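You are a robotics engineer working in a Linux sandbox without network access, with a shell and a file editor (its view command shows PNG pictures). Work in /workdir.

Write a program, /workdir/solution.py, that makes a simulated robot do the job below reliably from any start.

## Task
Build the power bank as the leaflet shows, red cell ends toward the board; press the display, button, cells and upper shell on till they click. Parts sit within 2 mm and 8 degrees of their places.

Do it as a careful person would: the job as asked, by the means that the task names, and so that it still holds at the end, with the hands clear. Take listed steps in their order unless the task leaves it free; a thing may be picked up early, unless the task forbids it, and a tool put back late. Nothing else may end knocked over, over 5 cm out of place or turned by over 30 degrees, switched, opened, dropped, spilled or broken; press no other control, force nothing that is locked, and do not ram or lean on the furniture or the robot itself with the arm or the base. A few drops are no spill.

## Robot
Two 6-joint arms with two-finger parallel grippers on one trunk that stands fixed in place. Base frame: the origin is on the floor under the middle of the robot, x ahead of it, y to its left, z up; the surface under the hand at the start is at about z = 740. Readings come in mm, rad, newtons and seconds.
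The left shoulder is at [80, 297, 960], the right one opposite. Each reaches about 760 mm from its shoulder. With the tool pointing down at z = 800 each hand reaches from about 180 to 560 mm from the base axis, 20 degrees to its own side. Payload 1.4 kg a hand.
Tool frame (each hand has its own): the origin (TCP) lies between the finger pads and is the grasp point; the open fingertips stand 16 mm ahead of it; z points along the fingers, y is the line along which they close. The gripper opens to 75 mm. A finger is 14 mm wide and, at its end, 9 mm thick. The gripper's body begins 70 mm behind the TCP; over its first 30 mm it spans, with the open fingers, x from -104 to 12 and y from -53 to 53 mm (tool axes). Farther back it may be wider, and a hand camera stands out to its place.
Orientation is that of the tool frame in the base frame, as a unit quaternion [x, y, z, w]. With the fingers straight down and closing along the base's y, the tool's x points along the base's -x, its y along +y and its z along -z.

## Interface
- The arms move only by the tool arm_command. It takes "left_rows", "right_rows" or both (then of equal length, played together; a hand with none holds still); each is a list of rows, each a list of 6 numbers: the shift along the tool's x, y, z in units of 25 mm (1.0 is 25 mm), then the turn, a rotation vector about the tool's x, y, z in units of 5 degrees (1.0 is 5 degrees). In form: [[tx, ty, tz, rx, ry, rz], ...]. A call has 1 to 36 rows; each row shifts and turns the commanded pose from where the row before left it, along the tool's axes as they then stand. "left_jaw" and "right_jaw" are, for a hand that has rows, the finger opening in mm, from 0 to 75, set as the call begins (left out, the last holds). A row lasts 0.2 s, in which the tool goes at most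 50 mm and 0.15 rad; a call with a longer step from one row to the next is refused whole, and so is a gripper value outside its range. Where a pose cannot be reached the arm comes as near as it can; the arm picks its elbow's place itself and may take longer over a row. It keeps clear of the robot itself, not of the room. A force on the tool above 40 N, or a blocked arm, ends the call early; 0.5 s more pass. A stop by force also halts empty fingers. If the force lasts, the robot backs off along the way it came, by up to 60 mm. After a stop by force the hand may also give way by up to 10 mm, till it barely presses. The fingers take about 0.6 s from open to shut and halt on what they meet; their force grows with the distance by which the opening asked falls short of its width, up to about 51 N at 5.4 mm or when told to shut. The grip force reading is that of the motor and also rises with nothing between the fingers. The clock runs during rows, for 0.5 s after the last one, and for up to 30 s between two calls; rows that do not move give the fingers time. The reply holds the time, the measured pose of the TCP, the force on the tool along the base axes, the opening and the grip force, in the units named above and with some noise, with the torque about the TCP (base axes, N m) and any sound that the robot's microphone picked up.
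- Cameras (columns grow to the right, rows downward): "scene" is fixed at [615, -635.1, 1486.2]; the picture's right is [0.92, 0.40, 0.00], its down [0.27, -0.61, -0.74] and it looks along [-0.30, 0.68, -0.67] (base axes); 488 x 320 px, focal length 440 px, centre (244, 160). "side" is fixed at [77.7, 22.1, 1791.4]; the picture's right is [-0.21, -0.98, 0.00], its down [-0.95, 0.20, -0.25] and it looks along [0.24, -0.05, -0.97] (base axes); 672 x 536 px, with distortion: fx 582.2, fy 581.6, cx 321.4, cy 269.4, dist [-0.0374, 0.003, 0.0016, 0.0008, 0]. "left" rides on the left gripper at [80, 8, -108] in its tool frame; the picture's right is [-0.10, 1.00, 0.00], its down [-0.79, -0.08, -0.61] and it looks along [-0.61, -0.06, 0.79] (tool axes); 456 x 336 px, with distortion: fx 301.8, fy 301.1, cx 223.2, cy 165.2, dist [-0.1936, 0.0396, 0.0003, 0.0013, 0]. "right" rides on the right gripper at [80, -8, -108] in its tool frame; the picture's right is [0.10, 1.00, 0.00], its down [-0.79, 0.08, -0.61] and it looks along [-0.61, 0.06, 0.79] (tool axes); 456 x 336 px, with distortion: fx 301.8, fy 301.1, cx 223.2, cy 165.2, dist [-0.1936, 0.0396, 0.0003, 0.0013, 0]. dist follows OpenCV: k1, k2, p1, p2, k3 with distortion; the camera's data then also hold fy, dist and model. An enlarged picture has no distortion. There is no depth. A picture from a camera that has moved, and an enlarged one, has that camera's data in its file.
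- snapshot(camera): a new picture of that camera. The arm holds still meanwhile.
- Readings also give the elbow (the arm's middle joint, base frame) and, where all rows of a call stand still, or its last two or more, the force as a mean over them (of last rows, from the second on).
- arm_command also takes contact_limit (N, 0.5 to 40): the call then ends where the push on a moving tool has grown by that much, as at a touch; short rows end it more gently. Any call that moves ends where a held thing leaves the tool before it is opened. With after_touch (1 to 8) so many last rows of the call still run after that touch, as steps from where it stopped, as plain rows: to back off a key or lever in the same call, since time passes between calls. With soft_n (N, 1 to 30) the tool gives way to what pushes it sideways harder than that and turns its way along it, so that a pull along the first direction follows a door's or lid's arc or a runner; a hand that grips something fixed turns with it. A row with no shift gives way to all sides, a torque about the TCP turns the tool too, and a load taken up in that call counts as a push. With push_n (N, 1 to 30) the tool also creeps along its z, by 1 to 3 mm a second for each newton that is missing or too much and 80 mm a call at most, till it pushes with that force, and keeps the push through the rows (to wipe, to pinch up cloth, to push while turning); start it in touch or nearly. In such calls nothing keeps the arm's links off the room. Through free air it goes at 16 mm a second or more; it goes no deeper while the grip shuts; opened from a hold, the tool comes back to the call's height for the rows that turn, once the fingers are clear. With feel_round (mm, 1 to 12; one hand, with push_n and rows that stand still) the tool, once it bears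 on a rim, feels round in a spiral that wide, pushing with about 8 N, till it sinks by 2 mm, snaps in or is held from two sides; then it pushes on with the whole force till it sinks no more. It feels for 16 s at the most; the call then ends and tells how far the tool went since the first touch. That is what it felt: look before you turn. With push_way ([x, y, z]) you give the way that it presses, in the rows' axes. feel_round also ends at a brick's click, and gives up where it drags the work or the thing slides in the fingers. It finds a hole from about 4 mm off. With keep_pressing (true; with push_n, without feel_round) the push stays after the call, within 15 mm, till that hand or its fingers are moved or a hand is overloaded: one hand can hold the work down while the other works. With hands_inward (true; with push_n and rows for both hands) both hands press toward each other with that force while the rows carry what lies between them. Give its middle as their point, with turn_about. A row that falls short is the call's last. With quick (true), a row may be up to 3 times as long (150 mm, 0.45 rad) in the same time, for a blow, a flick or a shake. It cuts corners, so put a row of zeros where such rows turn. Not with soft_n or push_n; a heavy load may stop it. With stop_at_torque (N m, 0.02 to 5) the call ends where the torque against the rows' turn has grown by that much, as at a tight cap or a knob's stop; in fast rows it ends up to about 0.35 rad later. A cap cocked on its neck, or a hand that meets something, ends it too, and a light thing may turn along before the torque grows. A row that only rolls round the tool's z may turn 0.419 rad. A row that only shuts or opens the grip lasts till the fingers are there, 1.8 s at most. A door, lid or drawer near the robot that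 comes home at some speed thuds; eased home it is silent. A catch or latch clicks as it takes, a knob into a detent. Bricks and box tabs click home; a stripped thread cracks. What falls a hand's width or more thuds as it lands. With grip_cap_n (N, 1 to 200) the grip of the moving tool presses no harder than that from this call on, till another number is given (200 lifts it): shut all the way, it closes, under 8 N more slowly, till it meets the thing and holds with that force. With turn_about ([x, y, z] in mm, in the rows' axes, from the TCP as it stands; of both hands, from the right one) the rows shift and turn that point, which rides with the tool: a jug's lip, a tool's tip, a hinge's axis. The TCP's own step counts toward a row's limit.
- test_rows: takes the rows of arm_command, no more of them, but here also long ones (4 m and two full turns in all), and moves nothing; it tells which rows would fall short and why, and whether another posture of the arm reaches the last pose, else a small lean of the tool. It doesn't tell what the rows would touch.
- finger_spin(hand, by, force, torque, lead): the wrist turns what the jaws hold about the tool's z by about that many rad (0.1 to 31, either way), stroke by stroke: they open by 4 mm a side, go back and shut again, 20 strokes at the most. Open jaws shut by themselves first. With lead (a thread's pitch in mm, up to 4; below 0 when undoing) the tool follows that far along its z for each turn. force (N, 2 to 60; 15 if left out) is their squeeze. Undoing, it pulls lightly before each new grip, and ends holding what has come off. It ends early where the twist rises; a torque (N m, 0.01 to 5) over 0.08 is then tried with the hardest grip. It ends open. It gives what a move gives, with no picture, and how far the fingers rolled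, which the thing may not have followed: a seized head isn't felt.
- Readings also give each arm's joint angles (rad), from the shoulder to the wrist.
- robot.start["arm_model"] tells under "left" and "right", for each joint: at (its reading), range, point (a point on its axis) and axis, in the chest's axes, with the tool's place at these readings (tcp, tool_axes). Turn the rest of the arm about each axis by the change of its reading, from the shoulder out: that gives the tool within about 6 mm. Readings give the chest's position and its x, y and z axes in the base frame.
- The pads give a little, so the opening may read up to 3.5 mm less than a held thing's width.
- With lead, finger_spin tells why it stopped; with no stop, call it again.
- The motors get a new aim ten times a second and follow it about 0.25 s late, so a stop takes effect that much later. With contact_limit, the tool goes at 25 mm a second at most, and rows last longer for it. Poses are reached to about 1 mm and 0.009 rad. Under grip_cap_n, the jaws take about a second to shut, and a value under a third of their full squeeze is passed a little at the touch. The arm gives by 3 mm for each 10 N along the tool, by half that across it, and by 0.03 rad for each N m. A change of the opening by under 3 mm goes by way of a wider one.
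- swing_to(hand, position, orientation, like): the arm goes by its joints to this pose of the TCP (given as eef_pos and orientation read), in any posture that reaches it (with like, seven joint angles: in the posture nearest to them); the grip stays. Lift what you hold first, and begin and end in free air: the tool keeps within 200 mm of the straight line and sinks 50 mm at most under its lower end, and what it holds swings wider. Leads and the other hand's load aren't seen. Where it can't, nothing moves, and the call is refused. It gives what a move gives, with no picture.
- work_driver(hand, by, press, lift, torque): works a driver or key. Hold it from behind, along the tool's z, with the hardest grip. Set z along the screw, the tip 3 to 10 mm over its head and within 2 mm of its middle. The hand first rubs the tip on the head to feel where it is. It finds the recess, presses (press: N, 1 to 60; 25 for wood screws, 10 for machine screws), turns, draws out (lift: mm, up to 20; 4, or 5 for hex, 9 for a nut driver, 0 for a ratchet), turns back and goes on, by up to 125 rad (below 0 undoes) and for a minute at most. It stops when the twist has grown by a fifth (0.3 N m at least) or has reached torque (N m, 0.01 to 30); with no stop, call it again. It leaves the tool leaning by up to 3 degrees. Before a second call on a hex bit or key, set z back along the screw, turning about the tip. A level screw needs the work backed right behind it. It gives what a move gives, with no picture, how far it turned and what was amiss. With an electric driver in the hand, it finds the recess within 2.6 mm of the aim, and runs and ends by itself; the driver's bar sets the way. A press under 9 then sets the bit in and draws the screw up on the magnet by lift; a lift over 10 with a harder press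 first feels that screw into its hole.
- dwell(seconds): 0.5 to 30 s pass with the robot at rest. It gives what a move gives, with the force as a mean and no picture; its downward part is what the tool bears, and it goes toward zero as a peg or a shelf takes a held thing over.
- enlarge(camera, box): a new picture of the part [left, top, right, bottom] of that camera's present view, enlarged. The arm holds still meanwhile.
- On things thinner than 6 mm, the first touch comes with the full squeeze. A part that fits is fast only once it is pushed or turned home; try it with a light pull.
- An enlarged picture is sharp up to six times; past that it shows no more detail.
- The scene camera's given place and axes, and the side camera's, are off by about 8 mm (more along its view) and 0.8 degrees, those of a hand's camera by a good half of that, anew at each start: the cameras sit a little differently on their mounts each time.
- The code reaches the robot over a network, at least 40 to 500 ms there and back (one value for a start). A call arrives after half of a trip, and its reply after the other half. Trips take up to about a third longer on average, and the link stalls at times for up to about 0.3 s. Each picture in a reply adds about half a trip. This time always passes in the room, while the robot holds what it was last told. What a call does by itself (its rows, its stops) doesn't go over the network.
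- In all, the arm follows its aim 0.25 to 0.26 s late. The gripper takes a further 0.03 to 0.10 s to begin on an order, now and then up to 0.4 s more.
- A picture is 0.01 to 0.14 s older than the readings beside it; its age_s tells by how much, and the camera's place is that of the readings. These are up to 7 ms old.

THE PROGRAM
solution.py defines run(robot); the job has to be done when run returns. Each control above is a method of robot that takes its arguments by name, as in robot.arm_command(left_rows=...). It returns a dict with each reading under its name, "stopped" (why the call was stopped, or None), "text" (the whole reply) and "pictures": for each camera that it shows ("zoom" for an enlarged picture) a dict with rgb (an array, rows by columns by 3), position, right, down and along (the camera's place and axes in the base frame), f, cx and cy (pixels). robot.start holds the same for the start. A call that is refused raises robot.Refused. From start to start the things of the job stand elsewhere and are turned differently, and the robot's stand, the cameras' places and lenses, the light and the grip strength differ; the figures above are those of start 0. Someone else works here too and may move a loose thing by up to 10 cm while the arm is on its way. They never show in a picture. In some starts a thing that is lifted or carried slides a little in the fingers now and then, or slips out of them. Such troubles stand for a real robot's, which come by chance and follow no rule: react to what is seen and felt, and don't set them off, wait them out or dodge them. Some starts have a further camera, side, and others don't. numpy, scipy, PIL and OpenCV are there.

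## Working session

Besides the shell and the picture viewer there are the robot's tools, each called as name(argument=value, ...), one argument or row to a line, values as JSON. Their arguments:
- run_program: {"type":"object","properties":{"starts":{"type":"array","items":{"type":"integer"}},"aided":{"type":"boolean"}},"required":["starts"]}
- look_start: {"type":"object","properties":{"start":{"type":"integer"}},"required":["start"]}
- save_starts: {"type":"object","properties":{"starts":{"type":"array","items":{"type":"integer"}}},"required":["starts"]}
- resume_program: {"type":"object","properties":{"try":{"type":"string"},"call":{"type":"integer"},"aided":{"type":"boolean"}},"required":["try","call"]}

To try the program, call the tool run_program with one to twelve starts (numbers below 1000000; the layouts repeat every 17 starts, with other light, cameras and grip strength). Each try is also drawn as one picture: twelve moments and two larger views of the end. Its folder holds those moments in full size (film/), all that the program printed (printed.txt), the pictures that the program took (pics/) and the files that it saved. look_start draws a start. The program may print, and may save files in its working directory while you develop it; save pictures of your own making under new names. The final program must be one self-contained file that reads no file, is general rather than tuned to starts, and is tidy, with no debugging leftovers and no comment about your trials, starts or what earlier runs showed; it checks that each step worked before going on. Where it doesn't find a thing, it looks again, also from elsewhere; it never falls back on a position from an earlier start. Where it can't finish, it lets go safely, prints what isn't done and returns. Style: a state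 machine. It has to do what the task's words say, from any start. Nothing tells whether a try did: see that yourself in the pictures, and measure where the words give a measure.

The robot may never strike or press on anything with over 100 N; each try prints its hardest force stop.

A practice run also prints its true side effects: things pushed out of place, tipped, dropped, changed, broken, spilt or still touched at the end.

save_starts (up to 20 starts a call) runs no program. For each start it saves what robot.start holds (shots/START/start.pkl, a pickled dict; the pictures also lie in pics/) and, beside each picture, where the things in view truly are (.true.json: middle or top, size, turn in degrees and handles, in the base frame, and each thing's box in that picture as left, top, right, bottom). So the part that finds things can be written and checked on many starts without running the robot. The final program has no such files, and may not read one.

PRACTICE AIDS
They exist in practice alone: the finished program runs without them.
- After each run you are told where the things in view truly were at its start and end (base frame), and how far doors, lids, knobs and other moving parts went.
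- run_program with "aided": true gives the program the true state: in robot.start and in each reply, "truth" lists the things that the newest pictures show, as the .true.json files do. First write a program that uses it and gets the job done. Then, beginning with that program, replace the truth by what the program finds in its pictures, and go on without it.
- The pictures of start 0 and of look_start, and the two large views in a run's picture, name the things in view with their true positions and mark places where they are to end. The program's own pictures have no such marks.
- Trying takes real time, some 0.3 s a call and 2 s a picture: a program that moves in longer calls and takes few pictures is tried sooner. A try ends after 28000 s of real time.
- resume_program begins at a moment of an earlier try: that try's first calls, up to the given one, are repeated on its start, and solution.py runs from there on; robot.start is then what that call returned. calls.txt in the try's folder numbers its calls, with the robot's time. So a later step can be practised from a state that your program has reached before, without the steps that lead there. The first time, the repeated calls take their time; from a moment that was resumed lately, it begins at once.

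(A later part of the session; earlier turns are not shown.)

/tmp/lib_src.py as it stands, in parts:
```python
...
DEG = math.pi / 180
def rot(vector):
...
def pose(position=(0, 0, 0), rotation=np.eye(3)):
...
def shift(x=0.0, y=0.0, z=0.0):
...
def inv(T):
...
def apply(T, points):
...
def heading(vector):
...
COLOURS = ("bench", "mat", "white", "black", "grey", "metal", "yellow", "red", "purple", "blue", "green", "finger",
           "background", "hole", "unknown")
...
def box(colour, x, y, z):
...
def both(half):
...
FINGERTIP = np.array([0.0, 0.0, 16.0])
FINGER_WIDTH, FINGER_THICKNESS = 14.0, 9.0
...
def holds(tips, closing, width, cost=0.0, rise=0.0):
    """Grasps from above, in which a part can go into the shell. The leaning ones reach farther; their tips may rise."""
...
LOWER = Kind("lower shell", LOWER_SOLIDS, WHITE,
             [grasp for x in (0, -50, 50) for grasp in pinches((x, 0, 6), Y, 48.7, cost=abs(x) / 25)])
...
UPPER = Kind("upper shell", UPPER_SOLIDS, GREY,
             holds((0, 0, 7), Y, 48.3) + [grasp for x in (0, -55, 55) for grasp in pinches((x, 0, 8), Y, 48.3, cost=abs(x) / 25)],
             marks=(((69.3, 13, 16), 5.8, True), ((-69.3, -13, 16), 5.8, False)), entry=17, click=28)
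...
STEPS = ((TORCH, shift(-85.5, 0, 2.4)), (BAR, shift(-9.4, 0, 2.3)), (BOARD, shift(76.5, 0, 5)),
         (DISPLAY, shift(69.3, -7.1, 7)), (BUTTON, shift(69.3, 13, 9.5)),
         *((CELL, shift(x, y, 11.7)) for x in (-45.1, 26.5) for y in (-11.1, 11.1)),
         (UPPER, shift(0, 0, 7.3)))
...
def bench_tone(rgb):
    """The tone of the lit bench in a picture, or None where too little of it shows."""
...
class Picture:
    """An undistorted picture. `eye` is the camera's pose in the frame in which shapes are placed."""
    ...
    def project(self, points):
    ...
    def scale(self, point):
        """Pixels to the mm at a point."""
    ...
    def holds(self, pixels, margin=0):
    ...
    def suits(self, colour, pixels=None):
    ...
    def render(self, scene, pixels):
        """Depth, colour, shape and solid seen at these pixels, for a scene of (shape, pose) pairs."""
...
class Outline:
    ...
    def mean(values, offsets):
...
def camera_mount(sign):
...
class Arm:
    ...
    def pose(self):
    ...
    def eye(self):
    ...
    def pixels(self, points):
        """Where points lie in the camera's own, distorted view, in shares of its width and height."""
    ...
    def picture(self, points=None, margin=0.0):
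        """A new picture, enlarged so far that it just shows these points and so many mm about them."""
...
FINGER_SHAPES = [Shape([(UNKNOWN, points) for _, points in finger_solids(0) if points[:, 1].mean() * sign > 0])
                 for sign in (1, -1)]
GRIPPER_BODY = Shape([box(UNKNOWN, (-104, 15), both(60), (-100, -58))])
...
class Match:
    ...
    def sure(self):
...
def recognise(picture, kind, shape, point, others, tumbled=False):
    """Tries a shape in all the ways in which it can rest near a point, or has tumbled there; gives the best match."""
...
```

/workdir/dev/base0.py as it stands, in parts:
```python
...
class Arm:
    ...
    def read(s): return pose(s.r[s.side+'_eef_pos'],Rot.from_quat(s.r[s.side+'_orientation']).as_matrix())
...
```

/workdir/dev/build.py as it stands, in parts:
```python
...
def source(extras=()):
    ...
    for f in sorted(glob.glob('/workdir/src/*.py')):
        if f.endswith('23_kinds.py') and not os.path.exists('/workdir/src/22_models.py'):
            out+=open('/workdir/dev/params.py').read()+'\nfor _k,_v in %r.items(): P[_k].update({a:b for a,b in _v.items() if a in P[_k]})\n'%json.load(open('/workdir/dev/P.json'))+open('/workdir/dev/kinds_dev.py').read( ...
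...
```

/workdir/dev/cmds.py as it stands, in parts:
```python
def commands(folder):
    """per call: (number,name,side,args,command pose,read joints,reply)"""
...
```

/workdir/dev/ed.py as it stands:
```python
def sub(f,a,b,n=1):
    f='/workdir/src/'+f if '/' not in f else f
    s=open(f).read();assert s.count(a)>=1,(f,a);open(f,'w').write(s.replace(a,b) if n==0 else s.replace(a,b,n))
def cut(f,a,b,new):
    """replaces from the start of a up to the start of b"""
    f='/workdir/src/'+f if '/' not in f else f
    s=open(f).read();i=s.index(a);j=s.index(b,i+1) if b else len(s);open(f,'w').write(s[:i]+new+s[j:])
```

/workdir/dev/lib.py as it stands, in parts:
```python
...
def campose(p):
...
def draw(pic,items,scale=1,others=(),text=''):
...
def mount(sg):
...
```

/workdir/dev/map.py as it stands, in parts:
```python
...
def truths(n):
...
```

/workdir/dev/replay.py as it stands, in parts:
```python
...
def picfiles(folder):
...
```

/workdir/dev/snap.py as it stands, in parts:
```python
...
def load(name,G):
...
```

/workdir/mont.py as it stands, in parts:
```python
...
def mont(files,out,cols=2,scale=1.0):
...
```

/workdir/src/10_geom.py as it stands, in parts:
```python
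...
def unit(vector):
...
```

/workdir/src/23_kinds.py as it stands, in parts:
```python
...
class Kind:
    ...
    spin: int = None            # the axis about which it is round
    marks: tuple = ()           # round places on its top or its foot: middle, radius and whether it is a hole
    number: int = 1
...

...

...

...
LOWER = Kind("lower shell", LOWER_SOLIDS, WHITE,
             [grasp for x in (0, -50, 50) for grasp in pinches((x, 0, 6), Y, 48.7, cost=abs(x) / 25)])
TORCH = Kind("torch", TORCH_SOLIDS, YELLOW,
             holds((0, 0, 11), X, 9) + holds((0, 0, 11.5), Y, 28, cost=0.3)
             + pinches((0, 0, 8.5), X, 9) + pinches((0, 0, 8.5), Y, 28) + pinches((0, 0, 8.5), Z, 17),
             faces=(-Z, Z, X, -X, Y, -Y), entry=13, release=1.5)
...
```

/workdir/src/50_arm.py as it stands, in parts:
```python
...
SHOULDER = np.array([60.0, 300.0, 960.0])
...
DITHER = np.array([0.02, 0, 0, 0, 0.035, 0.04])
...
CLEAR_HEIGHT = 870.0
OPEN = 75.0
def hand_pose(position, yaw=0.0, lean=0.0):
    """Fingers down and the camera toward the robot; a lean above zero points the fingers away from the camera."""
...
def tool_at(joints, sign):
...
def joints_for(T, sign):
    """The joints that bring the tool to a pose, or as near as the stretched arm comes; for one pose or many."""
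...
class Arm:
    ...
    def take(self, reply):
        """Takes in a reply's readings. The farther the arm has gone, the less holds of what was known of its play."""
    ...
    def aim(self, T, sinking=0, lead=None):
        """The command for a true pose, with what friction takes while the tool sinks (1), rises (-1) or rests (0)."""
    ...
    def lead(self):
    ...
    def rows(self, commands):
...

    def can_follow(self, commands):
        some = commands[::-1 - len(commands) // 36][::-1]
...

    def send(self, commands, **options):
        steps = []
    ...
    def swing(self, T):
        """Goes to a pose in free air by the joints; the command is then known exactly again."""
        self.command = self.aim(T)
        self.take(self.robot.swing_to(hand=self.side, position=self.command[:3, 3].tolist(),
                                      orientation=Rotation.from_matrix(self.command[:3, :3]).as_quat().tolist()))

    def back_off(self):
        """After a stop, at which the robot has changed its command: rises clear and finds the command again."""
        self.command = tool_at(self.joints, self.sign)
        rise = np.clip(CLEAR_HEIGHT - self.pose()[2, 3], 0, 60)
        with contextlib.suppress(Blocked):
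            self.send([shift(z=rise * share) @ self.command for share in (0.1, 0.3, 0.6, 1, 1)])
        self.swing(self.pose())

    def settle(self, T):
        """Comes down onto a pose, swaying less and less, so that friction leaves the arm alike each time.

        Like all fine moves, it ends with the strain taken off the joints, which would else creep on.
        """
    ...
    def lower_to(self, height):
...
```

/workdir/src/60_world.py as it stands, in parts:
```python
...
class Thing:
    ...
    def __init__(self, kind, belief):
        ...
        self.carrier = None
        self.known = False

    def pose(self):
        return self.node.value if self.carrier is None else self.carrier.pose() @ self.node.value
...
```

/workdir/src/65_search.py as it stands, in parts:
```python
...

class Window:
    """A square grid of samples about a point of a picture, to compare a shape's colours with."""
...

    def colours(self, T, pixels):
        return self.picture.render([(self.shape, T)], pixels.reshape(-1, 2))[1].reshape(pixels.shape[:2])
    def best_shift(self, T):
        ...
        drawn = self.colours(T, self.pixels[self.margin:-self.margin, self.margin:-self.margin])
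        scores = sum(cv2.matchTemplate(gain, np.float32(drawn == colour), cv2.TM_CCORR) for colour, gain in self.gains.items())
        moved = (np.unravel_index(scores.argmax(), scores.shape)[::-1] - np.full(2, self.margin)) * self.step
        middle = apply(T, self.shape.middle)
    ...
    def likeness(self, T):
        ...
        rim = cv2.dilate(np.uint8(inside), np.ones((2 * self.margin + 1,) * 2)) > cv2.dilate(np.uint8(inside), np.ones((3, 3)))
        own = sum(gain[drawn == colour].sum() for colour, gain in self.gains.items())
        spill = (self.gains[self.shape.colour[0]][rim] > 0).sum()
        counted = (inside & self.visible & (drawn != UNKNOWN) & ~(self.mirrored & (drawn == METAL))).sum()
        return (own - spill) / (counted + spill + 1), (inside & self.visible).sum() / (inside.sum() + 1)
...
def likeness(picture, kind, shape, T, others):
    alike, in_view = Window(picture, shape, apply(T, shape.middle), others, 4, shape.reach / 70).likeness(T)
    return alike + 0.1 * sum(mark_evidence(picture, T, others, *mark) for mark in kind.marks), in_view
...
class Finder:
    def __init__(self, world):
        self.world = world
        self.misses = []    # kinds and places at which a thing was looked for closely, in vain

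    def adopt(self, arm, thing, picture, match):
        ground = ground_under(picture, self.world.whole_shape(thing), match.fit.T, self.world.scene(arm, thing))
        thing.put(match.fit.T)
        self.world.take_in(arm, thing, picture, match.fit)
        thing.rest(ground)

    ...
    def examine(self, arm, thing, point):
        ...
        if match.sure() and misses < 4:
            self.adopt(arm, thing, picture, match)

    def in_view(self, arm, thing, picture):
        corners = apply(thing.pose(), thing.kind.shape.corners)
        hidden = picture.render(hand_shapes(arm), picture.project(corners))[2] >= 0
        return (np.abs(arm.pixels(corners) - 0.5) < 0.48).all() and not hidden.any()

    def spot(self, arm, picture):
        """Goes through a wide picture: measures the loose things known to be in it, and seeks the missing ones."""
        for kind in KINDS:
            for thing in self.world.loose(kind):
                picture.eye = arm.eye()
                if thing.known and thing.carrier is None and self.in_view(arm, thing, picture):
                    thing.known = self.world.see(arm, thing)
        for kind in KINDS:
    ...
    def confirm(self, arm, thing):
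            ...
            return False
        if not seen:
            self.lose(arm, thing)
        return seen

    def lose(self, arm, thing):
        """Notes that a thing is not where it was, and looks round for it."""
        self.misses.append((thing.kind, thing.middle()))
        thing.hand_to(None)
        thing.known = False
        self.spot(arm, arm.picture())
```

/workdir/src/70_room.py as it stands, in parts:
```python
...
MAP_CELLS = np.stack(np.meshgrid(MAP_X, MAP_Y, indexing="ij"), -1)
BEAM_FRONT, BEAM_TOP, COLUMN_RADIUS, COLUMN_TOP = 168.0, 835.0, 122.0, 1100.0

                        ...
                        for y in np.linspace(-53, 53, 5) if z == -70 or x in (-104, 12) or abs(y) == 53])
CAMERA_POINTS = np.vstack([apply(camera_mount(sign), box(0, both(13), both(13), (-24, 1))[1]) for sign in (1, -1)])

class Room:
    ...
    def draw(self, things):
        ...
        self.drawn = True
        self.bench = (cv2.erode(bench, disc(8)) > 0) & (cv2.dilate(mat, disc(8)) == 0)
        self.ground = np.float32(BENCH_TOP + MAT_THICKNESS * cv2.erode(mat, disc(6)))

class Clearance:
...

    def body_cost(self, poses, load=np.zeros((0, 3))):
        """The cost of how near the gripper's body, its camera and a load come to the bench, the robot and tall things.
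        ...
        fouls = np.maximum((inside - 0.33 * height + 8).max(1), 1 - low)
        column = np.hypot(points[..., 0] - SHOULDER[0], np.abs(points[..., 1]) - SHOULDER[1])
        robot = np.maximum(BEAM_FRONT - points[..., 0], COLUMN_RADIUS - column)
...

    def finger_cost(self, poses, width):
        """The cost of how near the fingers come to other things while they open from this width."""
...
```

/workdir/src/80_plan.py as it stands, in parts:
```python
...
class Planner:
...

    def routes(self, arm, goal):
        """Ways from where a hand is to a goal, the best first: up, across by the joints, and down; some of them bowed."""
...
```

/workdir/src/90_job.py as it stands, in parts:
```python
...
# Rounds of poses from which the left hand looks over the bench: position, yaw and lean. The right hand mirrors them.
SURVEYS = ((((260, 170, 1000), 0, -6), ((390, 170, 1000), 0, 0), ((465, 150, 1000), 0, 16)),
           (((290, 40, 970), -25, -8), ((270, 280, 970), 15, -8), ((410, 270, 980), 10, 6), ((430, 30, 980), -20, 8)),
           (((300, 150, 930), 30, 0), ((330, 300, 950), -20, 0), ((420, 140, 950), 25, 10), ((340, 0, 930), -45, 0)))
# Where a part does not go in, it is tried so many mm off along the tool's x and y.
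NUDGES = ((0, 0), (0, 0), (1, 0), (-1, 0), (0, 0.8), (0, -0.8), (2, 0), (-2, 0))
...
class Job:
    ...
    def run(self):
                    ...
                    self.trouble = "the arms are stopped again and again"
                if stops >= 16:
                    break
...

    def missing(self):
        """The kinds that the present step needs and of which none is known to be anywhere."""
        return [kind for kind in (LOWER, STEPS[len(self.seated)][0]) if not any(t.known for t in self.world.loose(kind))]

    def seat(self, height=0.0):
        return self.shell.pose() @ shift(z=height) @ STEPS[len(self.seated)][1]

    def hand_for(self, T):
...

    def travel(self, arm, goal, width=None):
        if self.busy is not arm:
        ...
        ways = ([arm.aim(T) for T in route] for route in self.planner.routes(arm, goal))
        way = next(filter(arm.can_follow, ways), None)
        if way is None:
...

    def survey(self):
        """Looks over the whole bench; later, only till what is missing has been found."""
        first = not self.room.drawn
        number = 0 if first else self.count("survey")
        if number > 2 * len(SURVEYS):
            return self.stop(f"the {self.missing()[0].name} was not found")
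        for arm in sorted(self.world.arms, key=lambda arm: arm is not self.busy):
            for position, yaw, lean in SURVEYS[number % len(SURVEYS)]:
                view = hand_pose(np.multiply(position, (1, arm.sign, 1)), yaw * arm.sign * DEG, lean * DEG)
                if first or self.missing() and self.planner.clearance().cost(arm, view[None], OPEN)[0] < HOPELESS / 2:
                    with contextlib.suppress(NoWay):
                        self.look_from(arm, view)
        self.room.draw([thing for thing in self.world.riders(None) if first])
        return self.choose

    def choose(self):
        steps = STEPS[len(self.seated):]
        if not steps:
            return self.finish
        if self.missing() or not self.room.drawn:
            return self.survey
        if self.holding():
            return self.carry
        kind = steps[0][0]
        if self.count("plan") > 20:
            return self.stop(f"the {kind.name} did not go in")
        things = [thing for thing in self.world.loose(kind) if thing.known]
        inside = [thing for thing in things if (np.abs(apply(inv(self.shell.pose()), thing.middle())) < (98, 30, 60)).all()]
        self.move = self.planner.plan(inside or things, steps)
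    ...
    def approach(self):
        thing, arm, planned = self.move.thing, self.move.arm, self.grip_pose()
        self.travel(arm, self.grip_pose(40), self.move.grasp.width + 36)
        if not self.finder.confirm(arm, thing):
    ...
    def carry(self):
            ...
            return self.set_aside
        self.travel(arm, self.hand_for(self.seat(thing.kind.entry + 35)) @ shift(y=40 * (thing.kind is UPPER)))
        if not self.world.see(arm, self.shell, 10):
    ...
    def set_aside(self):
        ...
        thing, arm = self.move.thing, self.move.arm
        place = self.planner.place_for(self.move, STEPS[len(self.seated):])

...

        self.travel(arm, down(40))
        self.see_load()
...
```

```bash
cd /workdir && cat > dev/t17.py <<'E'
"""shell recognition on survey pictures of recorded runs"""
exec(open('/workdir/dev/lib.py').read())
from replay import picfiles
from PIL import Image
exec(open('/workdir/dev/map.py').read().split("if __name__")[0].split('\n',1)[1])
kind={'l':LOWER,'u':UPPER}[sys.argv[1]];rng=np.random.default_rng(0);res=[];bad=[]
for d in sorted(glob.glob('runs/0[12][0189]_start*'))[::int(sys.argv[2]) if len(sys.argv)>2 else 1]:
    if not os.path.exists(d+'/replies.pkl'): continue
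    n=int(d.split('start')[1])%17;t=[t for t in truths(n) if kind.name in t['name']][0]
    T=pose([*t['centre'][:2],740],rot(Z*t['turn_deg' if 'turn_deg' in t else 'turn']*DEG))
    start,R=pickle.load(open(d+'/replies.pkl','rb'));fs=picfiles(d)
    first=min(int(l.split()[0]) for l in open(d+'/notes.txt') if 'THING' in l);bal={}
    for c in sorted(fs):
        if c>first: break
        name,k,r=R[c-1];p=dict(r['pictures']['zoom'],rgb=np.array(Image.open(fs[c]).convert('RGB')));side=k['camera']
        if bal.get(side) is None: bal[side]=bench_tone(p['rgb'])
        if p['f']>420 or bal[side] is None: continue
        pic=Picture(p,bal[side],campose(p));hand=pic.eye@inv(camera_mount(1 if side=='left' else -1))
        others=[(GRIPPER_BODY,hand)]+[(s,hand@shift(y=g*37.5)) for s,g in zip(FINGER_SHAPES,(1,-1))]
        axis=apply(T,np.outer(np.linspace(-90,90,19),X)+8*Z);px=pic.project(axis);vis=pic.holds(px)&(pic.render(others,px)[2]<0)
        if vis.mean()<0.4: continue
        if p['f']>260 and vis.mean()<.6: continue
        point=axis[vis].mean(0)-8*Z;t0=time.time()
        m=recognise(pic,kind,kind.shape,point,others);D=inv(T)@m.fit.T
        right=abs(heading(D[:3,0]))<.3 and np.linalg.norm(D[:2,3])<50
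        res.append((right,m.sure(),m.likeness,m.fit.support,m.in_view,time.time()-t0))
        if not right or not m.sure() and m.in_view>.7: bad.append((not m.sure(),right,-m.likeness,len(bad),draw(pic,[(kind.shape,m.fit.T)],1,others,'%s %d %s L%.2f S%.2f V%.2f'%(d[9:],c,'ok' if right else 'WRONG',m.likeness,m.fit.support,m.in_view))))
r=np.array(res,float);ok=r[:,0]>0
print(len(r),'right',ok.sum(),'sure&right',(r[ok,1]>0).sum(),'sure&wrong',(r[~ok,1]>0).sum(),'t',r[:,5].mean())
print('right L',np.percentile(r[ok,2],[0,5,20,50]).round(2),'S',np.percentile(r[ok,3],[0,5,20,50]).round(2))
print('wrong',r[~ok,2:5].round(2).tolist()[:30])
if bad: mont([b[-1] for b in sorted(bad)[:16]],'tmp/a.png',4,.9)
E
python3 -c "
import json;print(json.load(open('shots/0/pics/'+[f for f in __import__('os').listdir('shots/0/pics') if 'side.true' in f][0]))[0] if 0 else open('shots/0/pics/000_side.true.json').read()[:400])"; rm -f tmp/*; time python3 dev/t17.py l
```

```text
{"time_s": 0.0, "things": [{"name": "white lower shell", "centre": [291.0, -83.0, 747.0], "size": [188.0, 49.0, 15.0], "yaw": -114.0, "tilt": 0, "foot_top_z": [740.0, 755.0], "box": [305, 264, 408, 310]}, {"name": "black contact bar", "centre": [553.0, 36.0, 744.0], "size": [5.0, 41.0, 16.0], "yaw": 0.0, "tilt": 95, "foot_top_z": [740.0, 748.0], "box": [257, 166, 279, 178]}, {"name": "yellow torchTraceback (most recent call last):
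  File "/workdir/dev/t17.py", line 10, in <module>
    T=pose([*t['centre'][:2],740],rot(Z*t['turn_deg' if 'turn_deg' in t else 'turn']*DEG))
                                        ~^^^^^^^^^^^^^^^^^^^^^^^^^^^^^^^^^^^^^^^^^^^
KeyError: 'turn'

real	0m4.403s
user	0m6.324s
sys	0m0.665s
```

```bash
cd /workdir && sed -i "s/t\['turn_deg' if 'turn_deg' in t else 'turn'\]/t['yaw']/" dev/t17.py; time python3 dev/t17.py l
```

```text
Traceback (most recent call last):
  File "/workdir/dev/t17.py", line 12, in <module>
    first=min(int(l.split()[0]) for l in open(d+'/notes.txt') if 'THING' in l);bal={}
ValueError: min() iterable argument is empty

real	0m47.471s
user	0m51.468s
sys	0m1.076s
```

```bash
cd /workdir && sed -i "s/first=min(int(l.split()\[0\]) for l in open(d+'\/notes.txt') if 'THING' in l)/first=min([int(l.split()[0]) for l in open(d+'\/notes.txt') if 'THING' in l]+[120])/" dev/t17.py; time python3 dev/t17.py l
```

```text
94 right 78 sure&right 56 sure&wrong 2 t 0.608803391456604
right L [0.7  0.77 0.84 0.91] S [0.5  0.6  0.65 0.71]
wrong [[0.67, 0.7, 0.77], [0.69, 0.72, 1.0], [0.87, 0.73, 0.2], [0.55, 0.03, 1.0], [0.63, 0.43, 1.0], [0.61, 0.58, 1.0], [0.58, 0.0, 1.0], [0.76, 0.45, 1.0], [0.56, 0.57, 1.0], [0.59, 0.0, 1.0], [0.61, 0.23, 1.0], [0.68, 0.22, 1.0], [0.81, 0.64, 0.57], [0.73, 0.29, 0.99], [0.5, 0.03, 0.98], [0.8, 0.53, 0.63]]
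real	1m22.309s
user	1m28.024s
sys	0m1.301s
```

View /workdir/tmp/a.png

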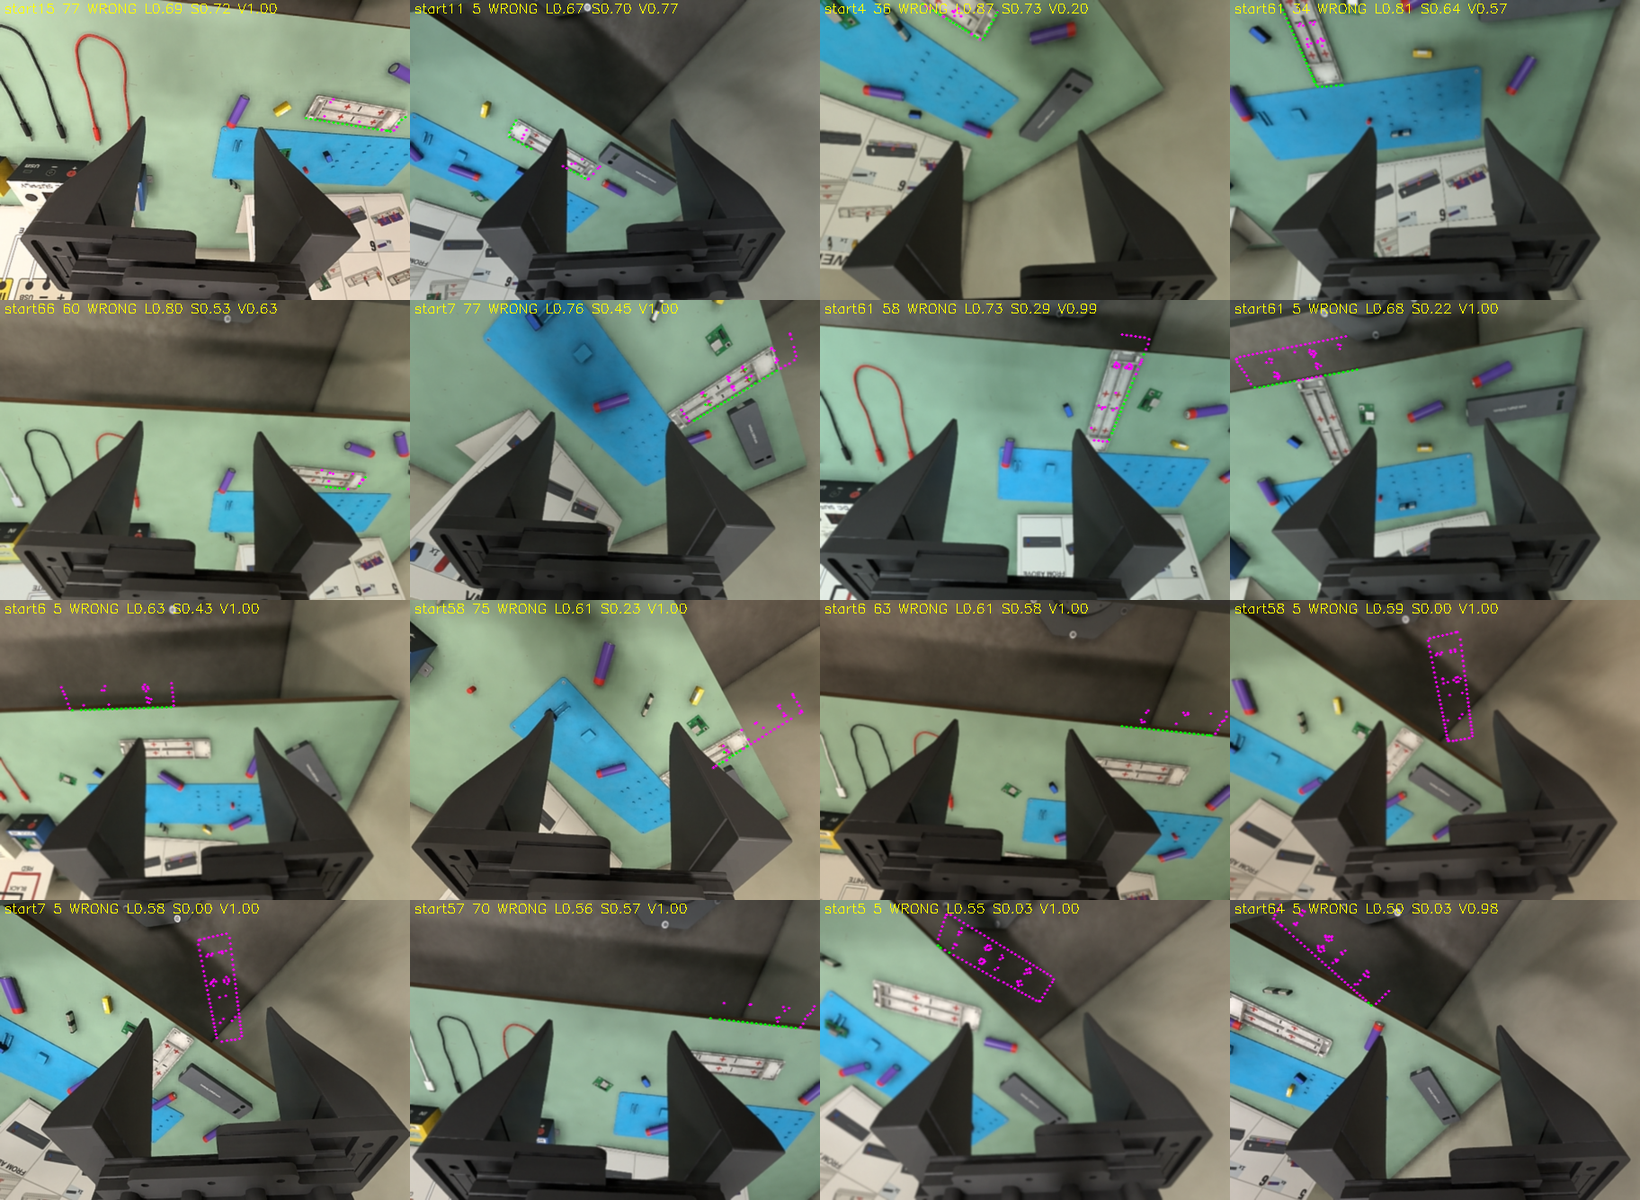

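```bash
cd /workdir && cat > /tmp/e.py <<'E'
exec(open('/workdir/dev/ed.py').read())
f='65_search.py'
cut(f,'class Window:','    def colours(','''WIDEST_PART = 60.0


class Window:
    """A square grid of samples about a point of a picture, to compare a shape's colours with."""

    def __init__(self, picture, kind, shape, point, others, margin, grain):
        self.picture, self.shape = picture, shape
        self.step = max(grain * picture.scale(point), 1.0)
        self.half, self.margin = (math.ceil(mm * picture.scale(point) / self.step) for mm in (1.2 * shape.reach, margin))
        offsets = self.step * np.arange(-self.half - self.margin, self.half + self.margin + 1)
        self.pixels = picture.project(point) + np.stack(np.meshgrid(offsets, offsets), -1)
        behind = picture.render(others, self.pixels.reshape(-1, 2))[1].reshape(self.pixels.shape[:2])
        self.visible = picture.holds(self.pixels) & (behind != UNKNOWN)
        other = np.maximum(picture.suits(behind, self.pixels), picture.suits(BACKGROUND, self.pixels)) + 0.01
        self.gains, self.weights = {}, np.ones(len(COLOURS))
        for colour in set(shape.colour) - {UNKNOWN}:
            own = picture.suits(colour, self.pixels)
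            self.gains[colour] = np.float32(self.visible * (own - other) / (own + other))
        # The floor, a wall or a sheet may have the part's colour, but they are too wide to be the part.
        main, radius = self.gains[shape.colour[0]], 0.65 * WIDEST_PART * picture.scale(point) / self.step
        core = cv2.distanceTransform(np.uint8((main > 0) | ~picture.holds(self.pixels)), cv2.DIST_L2, 3) > radius
        core &= self.visible & (cv2.erode(np.uint8(self.visible), np.ones((2 * int(radius / 2) + 1,) * 2)) > 0)
        main[(cv2.distanceTransform(np.uint8(~core), cv2.DIST_L2, 3) < radius) & (main > 0)] = -0.5
        if kind.signs is not None:
            self.weights[kind.signs] = 6
        if HOLE in self.gains:
            self.gains[HOLE] = -main
        # Metal mirrors what is about it, so those colours tell nothing against it.
        self.mirrored = other > picture.suits(METAL, self.pixels) + 0.02
        if METAL in self.gains:
            self.gains[METAL][self.mirrored] = 0

''')
sub(f,'''        scores = sum(cv2.matchTemplate(gain, np.float32(drawn == colour), cv2.TM_CCORR) for colour, gain in self.gains.items())
''','''        scores = sum(self.weights[colour] * cv2.matchTemplate(gain, np.float32(drawn == colour), cv2.TM_CCORR)
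                     for colour, gain in self.gains.items())
''')
sub(f,'own = sum(gain[drawn == colour].sum() for','own = sum(self.weights[colour] * gain[drawn == colour].sum() for')
sub(f,'counted = (inside & self.visible & (drawn != UNKNOWN) & ~(self.mirrored & (drawn == METAL))).sum()','counted = self.weights[drawn[inside & self.visible & (drawn != UNKNOWN) & ~(self.mirrored & (drawn == METAL))]].sum()')
sub(f,'Window(picture, shape,','Window(picture, kind, shape,',0)
sub('23_kinds.py','''    marks: tuple = () ''','''    signs: int = None           # the colour of small signs on it that tell which way it lies
    marks: tuple = () ''')
sub('23_kinds.py','''cost=abs(x) / 25)])
TORCH''','''cost=abs(x) / 25)], signs=RED)
TORCH''')
E
python3 /tmp/e.py; rm -f tmp/*; time python3 dev/t17.py l
```

```text
94 right 86 sure&right 59 sure&wrong 4 t 0.7090743272862536
right L [0.58 0.65 0.79 0.89] S [0.44 0.5  0.64 0.71]
wrong [[0.55, 0.7, 0.77], [0.81, 0.82, 0.47], [0.74, 0.65, 0.89], [0.83, 0.9, 0.77], [0.72, 0.56, 0.68], [0.85, 0.85, 0.33], [0.65, 0.68, 0.81], [0.79, 0.8, 0.39]]
real	1m35.982s
user	1m39.292s
sys	0m1.101s
```

View /workdir/tmp/a.png

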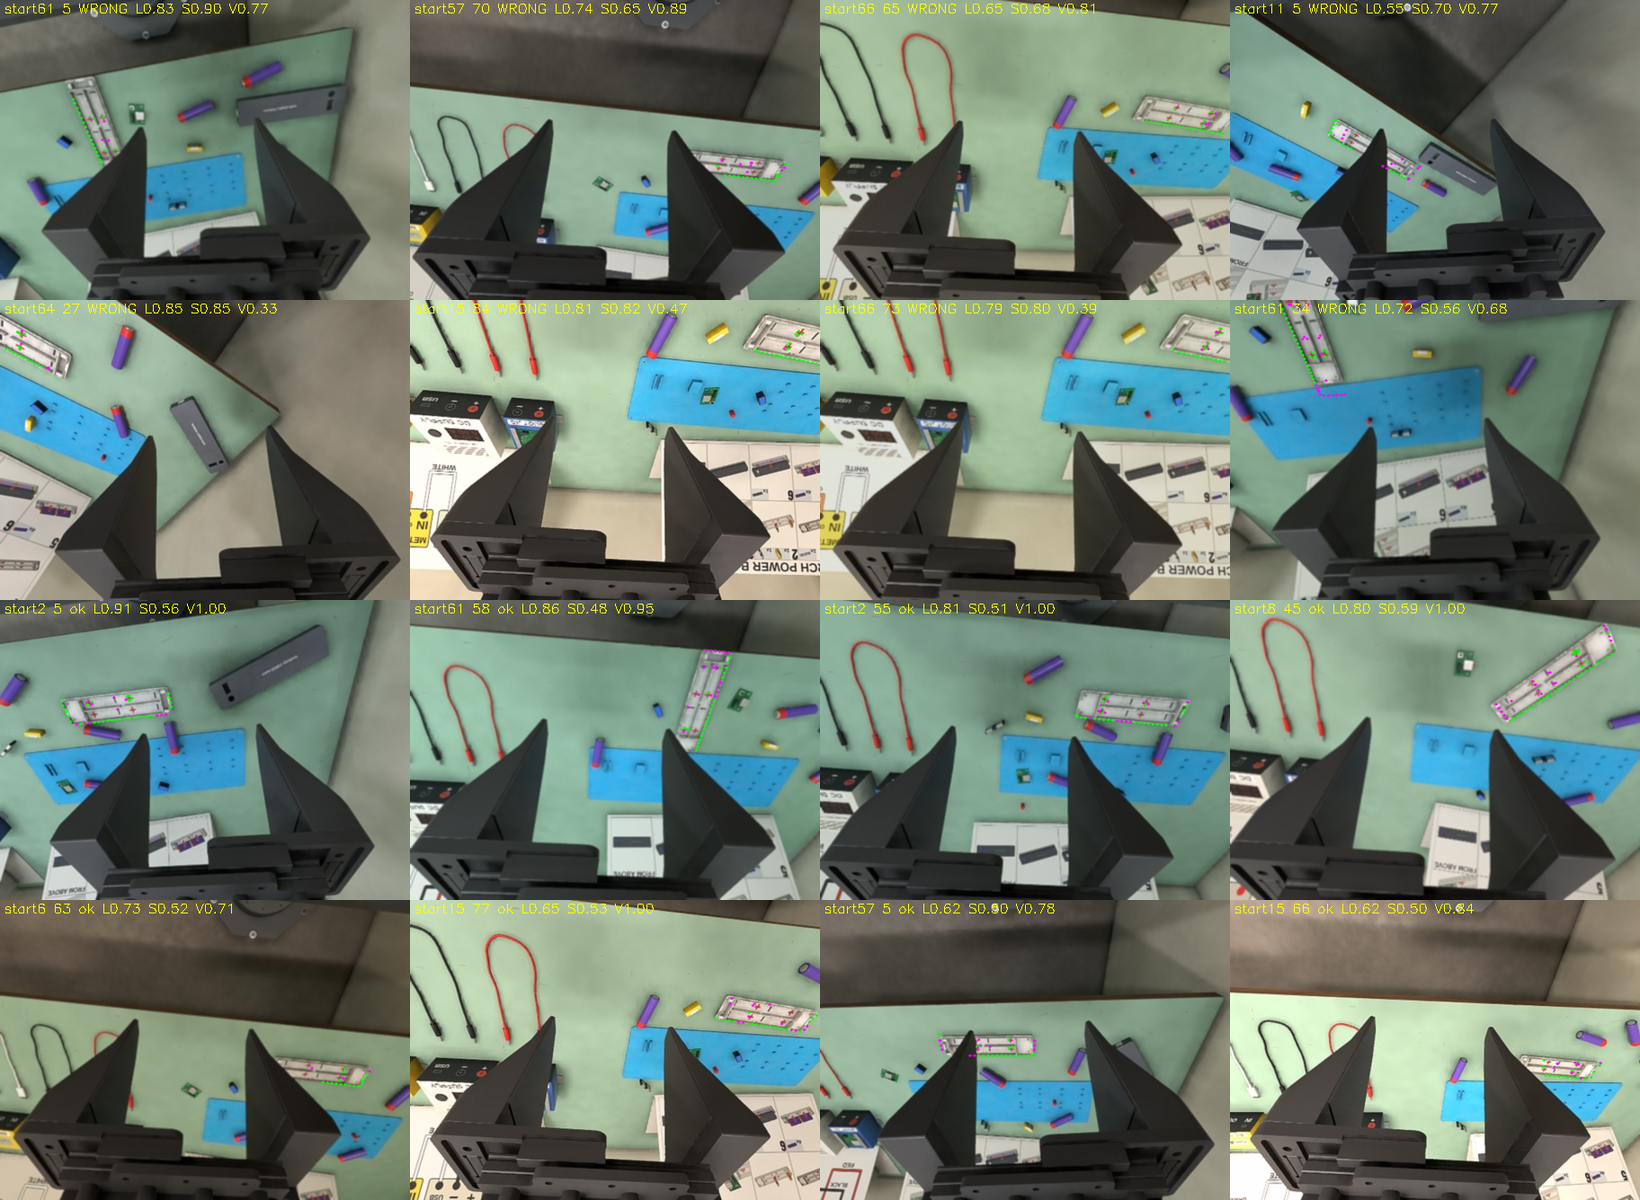

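```bash
cd /workdir && cat > /tmp/e.py <<'E'
exec(open('/workdir/dev/ed.py').read())
f='65_search.py'
sub(f,'''        core = cv2.distanceTransform(np.uint8((main > 0) | ~picture.holds(self.pixels)), cv2.DIST_L2, 3) > radius
        core &= self.visible & (cv2.erode(np.uint8(self.visible), np.ones((2 * int(radius / 2) + 1,) * 2)) > 0)
        main[(cv2.distanceTransform(np.uint8(~core), cv2.DIST_L2, 3) < radius) & (main > 0)] = -0.5
''','''        core = cv2.distanceTransform(np.uint8(main > 0), cv2.DIST_L2, 3) > radius
        main[cv2.distanceTransform(np.uint8(~core), cv2.DIST_L2, 3) < radius] = -0.5
''')
sub(f,'''closely, in vain
''','''closely, in vain
        self.leads = []     # kinds and places that are worth a closer look, each with its promise
''')
sub(f,'''            self.adopt(arm, thing, picture, match)

    def in_view''','''            self.adopt(arm, thing, picture, match)
        elif match.likeness > 0.35 and match.fit.support > 0.4 and not misses:
            self.leads.append((match.rank(), thing.kind, middle))

    def best_leads(self, kinds):
        """Takes the few most promising places for these kinds off the list."""
        places = []
        for _, kind, place in sorted(self.leads, key=lambda lead: -lead[0]):
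            if kind in kinds and all(np.linalg.norm(place - other) > 50 for other in places):
                places.append(place)
        self.leads = [lead for lead in self.leads if lead[1] not in kinds]
        return places[:3]

    def in_view''')
sub(f,'''        self.misses.append((thing.kind, thing.middle()))
''','''        self.misses.append((thing.kind, thing.middle()))
        self.leads.append((1.0, thing.kind, np.r_[thing.middle()[:2], BENCH_TOP]))
''')
sub(f,'''        thing.put(match.fit.T)
''','''        thing.put(match.fit.T)
        thing.confirmed = False
''')
sub(f,'''        if not seen:
            self.lose(arm, thing)
        return seen''','''        if not seen:
            self.lose(arm, thing)
        thing.confirmed = seen and match.sure() and match.in_view > 0.9
        return seen''')
sub('60_world.py','''        self.known = False

    def pose''','''        self.known = self.confirmed = False

    def pose''')

f='70_room.py'
sub(f,'BEAM_FRONT, BEAM_TOP, COLUMN_RADIUS, COLUMN_TOP = 168.0, 835.0, 122.0, 1100.0','BEAM_FRONT, BEAM_TOP, TRUNK_FRONT, COLUMN_RADIUS, COLUMN_TOP = 175.0, 870.0, 70.0, 90.0, 1050.0')
cut(f,'        column = np.hypot(','    def finger_cost','''        x, y, z = np.moveaxis(points, -1, 0)
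        column = np.maximum(COLUMN_RADIUS - np.hypot(x - SHOULDER[0], np.abs(y) - SHOULDER[1]), TRUNK_FRONT - x)
        robot = np.maximum(np.minimum(BEAM_FRONT - x, BEAM_TOP - z), np.minimum(column, COLUMN_TOP - z)).max(1)
        fouls = np.maximum(fouls, robot)
        return (np.where(fouls > 0, 50 + fouls, 0) + np.clip(inside.max(1) + 25, 0, None) / 15
                + np.clip(3 - low / 4, 0, 3) + np.clip(4 + robot / 5, 0, 4))

''')
sub(f,'''    def body_cost(self, poses, load=np.zeros((0, 3))):''','''    def body_cost(self, poses, load=OPEN_TIPS):''')
sub(f,'''CAMERA_POINTS = ''','''OPEN_TIPS = FINGERTIP + box(0, both(FINGER_WIDTH / 2), both(25), (0,))[1]
CAMERA_POINTS = ''')
sub(f,'''(cv2.dilate(mat, disc(8)) == 0)
''','''(cv2.dilate(mat, disc(8)) == 0) & (cv2.erode(free, disc(24)) > 0)
''')

f='80_plan.py'
sub(f,'''    def routes(self''','''    def view_of(self, point):
        """An arm, and a pose from which its camera shows all about a point, clear of the fingers."""
        clearance, views = self.clearance(), []
        for arm in self.world.arms:
            target = apply(arm.mount.value, (0, -60, 340))
            turns = [hand_pose((0, 0, 0), yaw * DEG, lean * DEG) for yaw in range(-120, 121, 15) for lean in range(-30, 31, 10)]
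            poses = np.array([shift(*point) @ T @ shift(*-target) for T in turns])
            steepness = poses[:, 2, :3] @ unit(target - arm.mount.value[:3, 3])
            costs = self.hand_costs(clearance, arm, poses, OPEN) + 8 * steepness + 10 * bool(self.world.riders(arm))
            views.append((costs.min(), arm.side, arm, poses[costs.argmin()]))
        return min(views)[2:]

    def routes(self''')

f='50_arm.py'
cut(f,'    def can_follow','    def send(','''    def can_follow(self, commands, depth=None):
        """Asks whether these commands are in reach and, with a depth, the swaying there and the way so far down."""
        some = commands[::-1 - len(commands) // 30][::-1]
        for T in () if depth is None else (some[-1], shift(z=-depth) @ some[-1]):
            some += [tool_at(joints_for(T, self.sign) + sway * DITHER, self.sign) for sway in (-1, 1)]
        return "every row is in reach" in self.robot.test_rows(**self.rows(some))["text"]

''')
cut(f,'    def back_off','    def settle(','''    def back_off(self):
        """After a stop, at which the robot has changed its command: gets clear and finds the command again."""
        outward = unit((self.pose()[:3, 3] - SHOULDER * (1, self.sign, 1)) * (1, 1, 0))
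        rise = np.clip(CLEAR_HEIGHT - self.pose()[2, 3], 0, 60)
        for way in (rise * Z, 30 * (X + Z), 30 * (outward + Z), 30 * (Z - outward), 40 * X):
            self.command = tool_at(self.joints, self.sign)
            with contextlib.suppress(Blocked):
                self.send([shift(*way * share) @ self.command for share in (0.1, 0.3, 0.6, 1, 1)])
            with contextlib.suppress(self.robot.Refused):
                return self.swing(self.pose())

''')
sub(f,'''        self.command = self.aim(T)
        self.take(self.robot.swing_to(hand=self.side, position=self.command[:3, 3].tolist(),
                                      orientation=Rotation.from_matrix(self.command[:3, :3]).as_quat().tolist()))
''','''        command = self.aim(T)
        self.take(self.robot.swing_to(hand=self.side, position=command[:3, 3].tolist(),
                                      orientation=Rotation.from_matrix(command[:3, :3]).as_quat().tolist()))
        self.command = command
''')

f='90_job.py'
cut(f,'SURVEYS = ','# Where a part','''SURVEYS = ((((220, 110, 980), 40, 8), ((260, 170, 1000), 0, -6), ((390, 170, 1000), 0, 0), ((465, 150, 1000), 0, 16)),
           (((240, 290, 980), -25, 6), ((220, 100, 970), 45, 8), ((310, 130, 980), 45, 10), ((470, 160, 990), 15, 18)),
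           (((200, 230, 940), 0, -8), ((260, 20, 970), -40, 14), ((380, 190, 970), 45, 14), ((390, 190, 960), 25, 12)),
           (((290, 40, 970), -25, -8), ((270, 280, 970), 15, -8), ((410, 270, 980), 10, 6), ((430, 30, 980), -20, 8)))
''')
cut(f,'    def missing(','    def seat(','''    def missing(self):
        """The kinds to be sought: at the beginning all that lack a part, later those that the step cannot do without."""
        if not self.seated and self.tries[0, "survey"] <= 2:
            return [thing.kind for thing in self.world.things if not thing.known]
        return [kind for kind in (LOWER, STEPS[len(self.seated)][0]) if not any(t.known for t in self.world.loose(kind))]

''')
sub(f,'def travel(self, arm, goal, width=None):','''def travel(self, arm, goal, width=None, depth=None):
        """Brings a hand to a goal, from which it may have to go so far down, and opens it."""''')
sub(f,'way = next(filter(arm.can_follow, ways), None)','way = next((way for way in ways if arm.can_follow(way, depth)), None)')
cut(f,'    def survey(','    def choose(','''    def survey(self):
        """Looks over the whole bench; later, where there are leads and elsewhere, till what is missing has been found."""
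        first, number = not self.room.drawn, self.count("survey")
        if number > 2 * len(SURVEYS):
            return self.stop(f"the {self.missing()[0].name} was not found")
        views = [] if first else [self.planner.view_of(place) for place in self.finder.best_leads(self.missing())]
        views += [(arm, hand_pose(np.multiply(position, (1, arm.sign, 1)), yaw * arm.sign * DEG, lean * DEG))
                  for arm in sorted(self.world.arms, key=lambda arm: arm is not self.busy)
                  for position, yaw, lean in SURVEYS[number % len(SURVEYS)]]
        for arm, view in views:
            if first or self.missing() and self.planner.clearance().cost(arm, view[None], OPEN)[0] < HOPELESS / 2:
                with contextlib.suppress(NoWay):
                    self.look_from(arm, view)
        self.room.draw([thing for thing in self.world.riders(None) if not self.seated and number < 3])
        return self.choose

    def study_shell(self):
        """Makes sure which way the lower shell lies, from where all of it shows."""
        arm, view = self.planner.view_of(self.shell.middle())
        self.travel(arm, view, None if self.world.riders(arm) else OPEN)
        self.finder.confirm(arm, self.shell)
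        return self.choose if self.shell.confirmed else self.shun

''')
sub(f,'''        if self.missing() or not self.room.drawn:
            return self.survey
''','''        if self.missing() or not self.room.drawn:
            return self.survey
        if not self.shell.confirmed and self.count("study") < 6:
            return self.study_shell
''')
sub(f,'self.travel(arm, self.grip_pose(40), self.move.grasp.width + 36)','self.travel(arm, self.grip_pose(40), self.move.grasp.width + 36, (self.grip_pose(40) - planned)[2, 3])')
sub(f,'shift(y=40 * (thing.kind is UPPER)))','shift(y=40 * (thing.kind is UPPER)), depth=thing.kind.entry + 35)')
sub(f,'self.travel(arm, down(40))','self.travel(arm, down(40), depth=40)')
sub(f,'''        place = self.planner.place_for(''','''        self.room.draw([])
        place = self.planner.place_for(''')
sub(f,'''        if self.holding():
            return self.set_aside
        self.park()
''','''        if self.holding():
            if self.count("finish") < 3:
                return self.set_aside
            self.move.arm.lower_to(self.move.arm.pose()[2, 3] - self.move.thing.points()[:, 2].min() + BENCH_TOP)
            self.let_go(6)
        self.park()
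''')
sub(f,'if stops >= 16:','if stops >= 18:')
E
python3 /tmp/e.py; time python3 dev/t17.py l 2;  python3 dev/t17.py u 2; grep -n "def unit" -A3 src/10_geom.py; grep -n "def shift" -A3 src/10_geom.py
```

```text
51 right 47 sure&right 31 sure&wrong 2 t 0.6902264660479975
right L [0.62 0.7  0.8  0.89] S [0.44 0.53 0.65 0.73]
wrong [[0.55, 0.7, 0.77], [0.83, 0.9, 0.77], [0.72, 0.56, 0.68], [0.85, 0.85, 0.33]]
41 right 38 sure&right 32 sure&wrong 2 t 0.3067644805442996
right L [0.72 0.76 0.84 0.91] S [0.47 0.63 0.82 0.93]
wrong [[0.82, 0.91, 1.0], [0.91, 0.47, 0.59], [0.79, 1.0, 0.79]]
67:def unit(vector):
68-    return np.asarray(vector, float) / np.linalg.norm(vector)
69-
70-
42:def shift(x=0.0, y=0.0, z=0.0):
43-    return pose((x, y, z))
44-
45-
real	0m51.450s
user	0m54.710s
sys	0m0.847s
```

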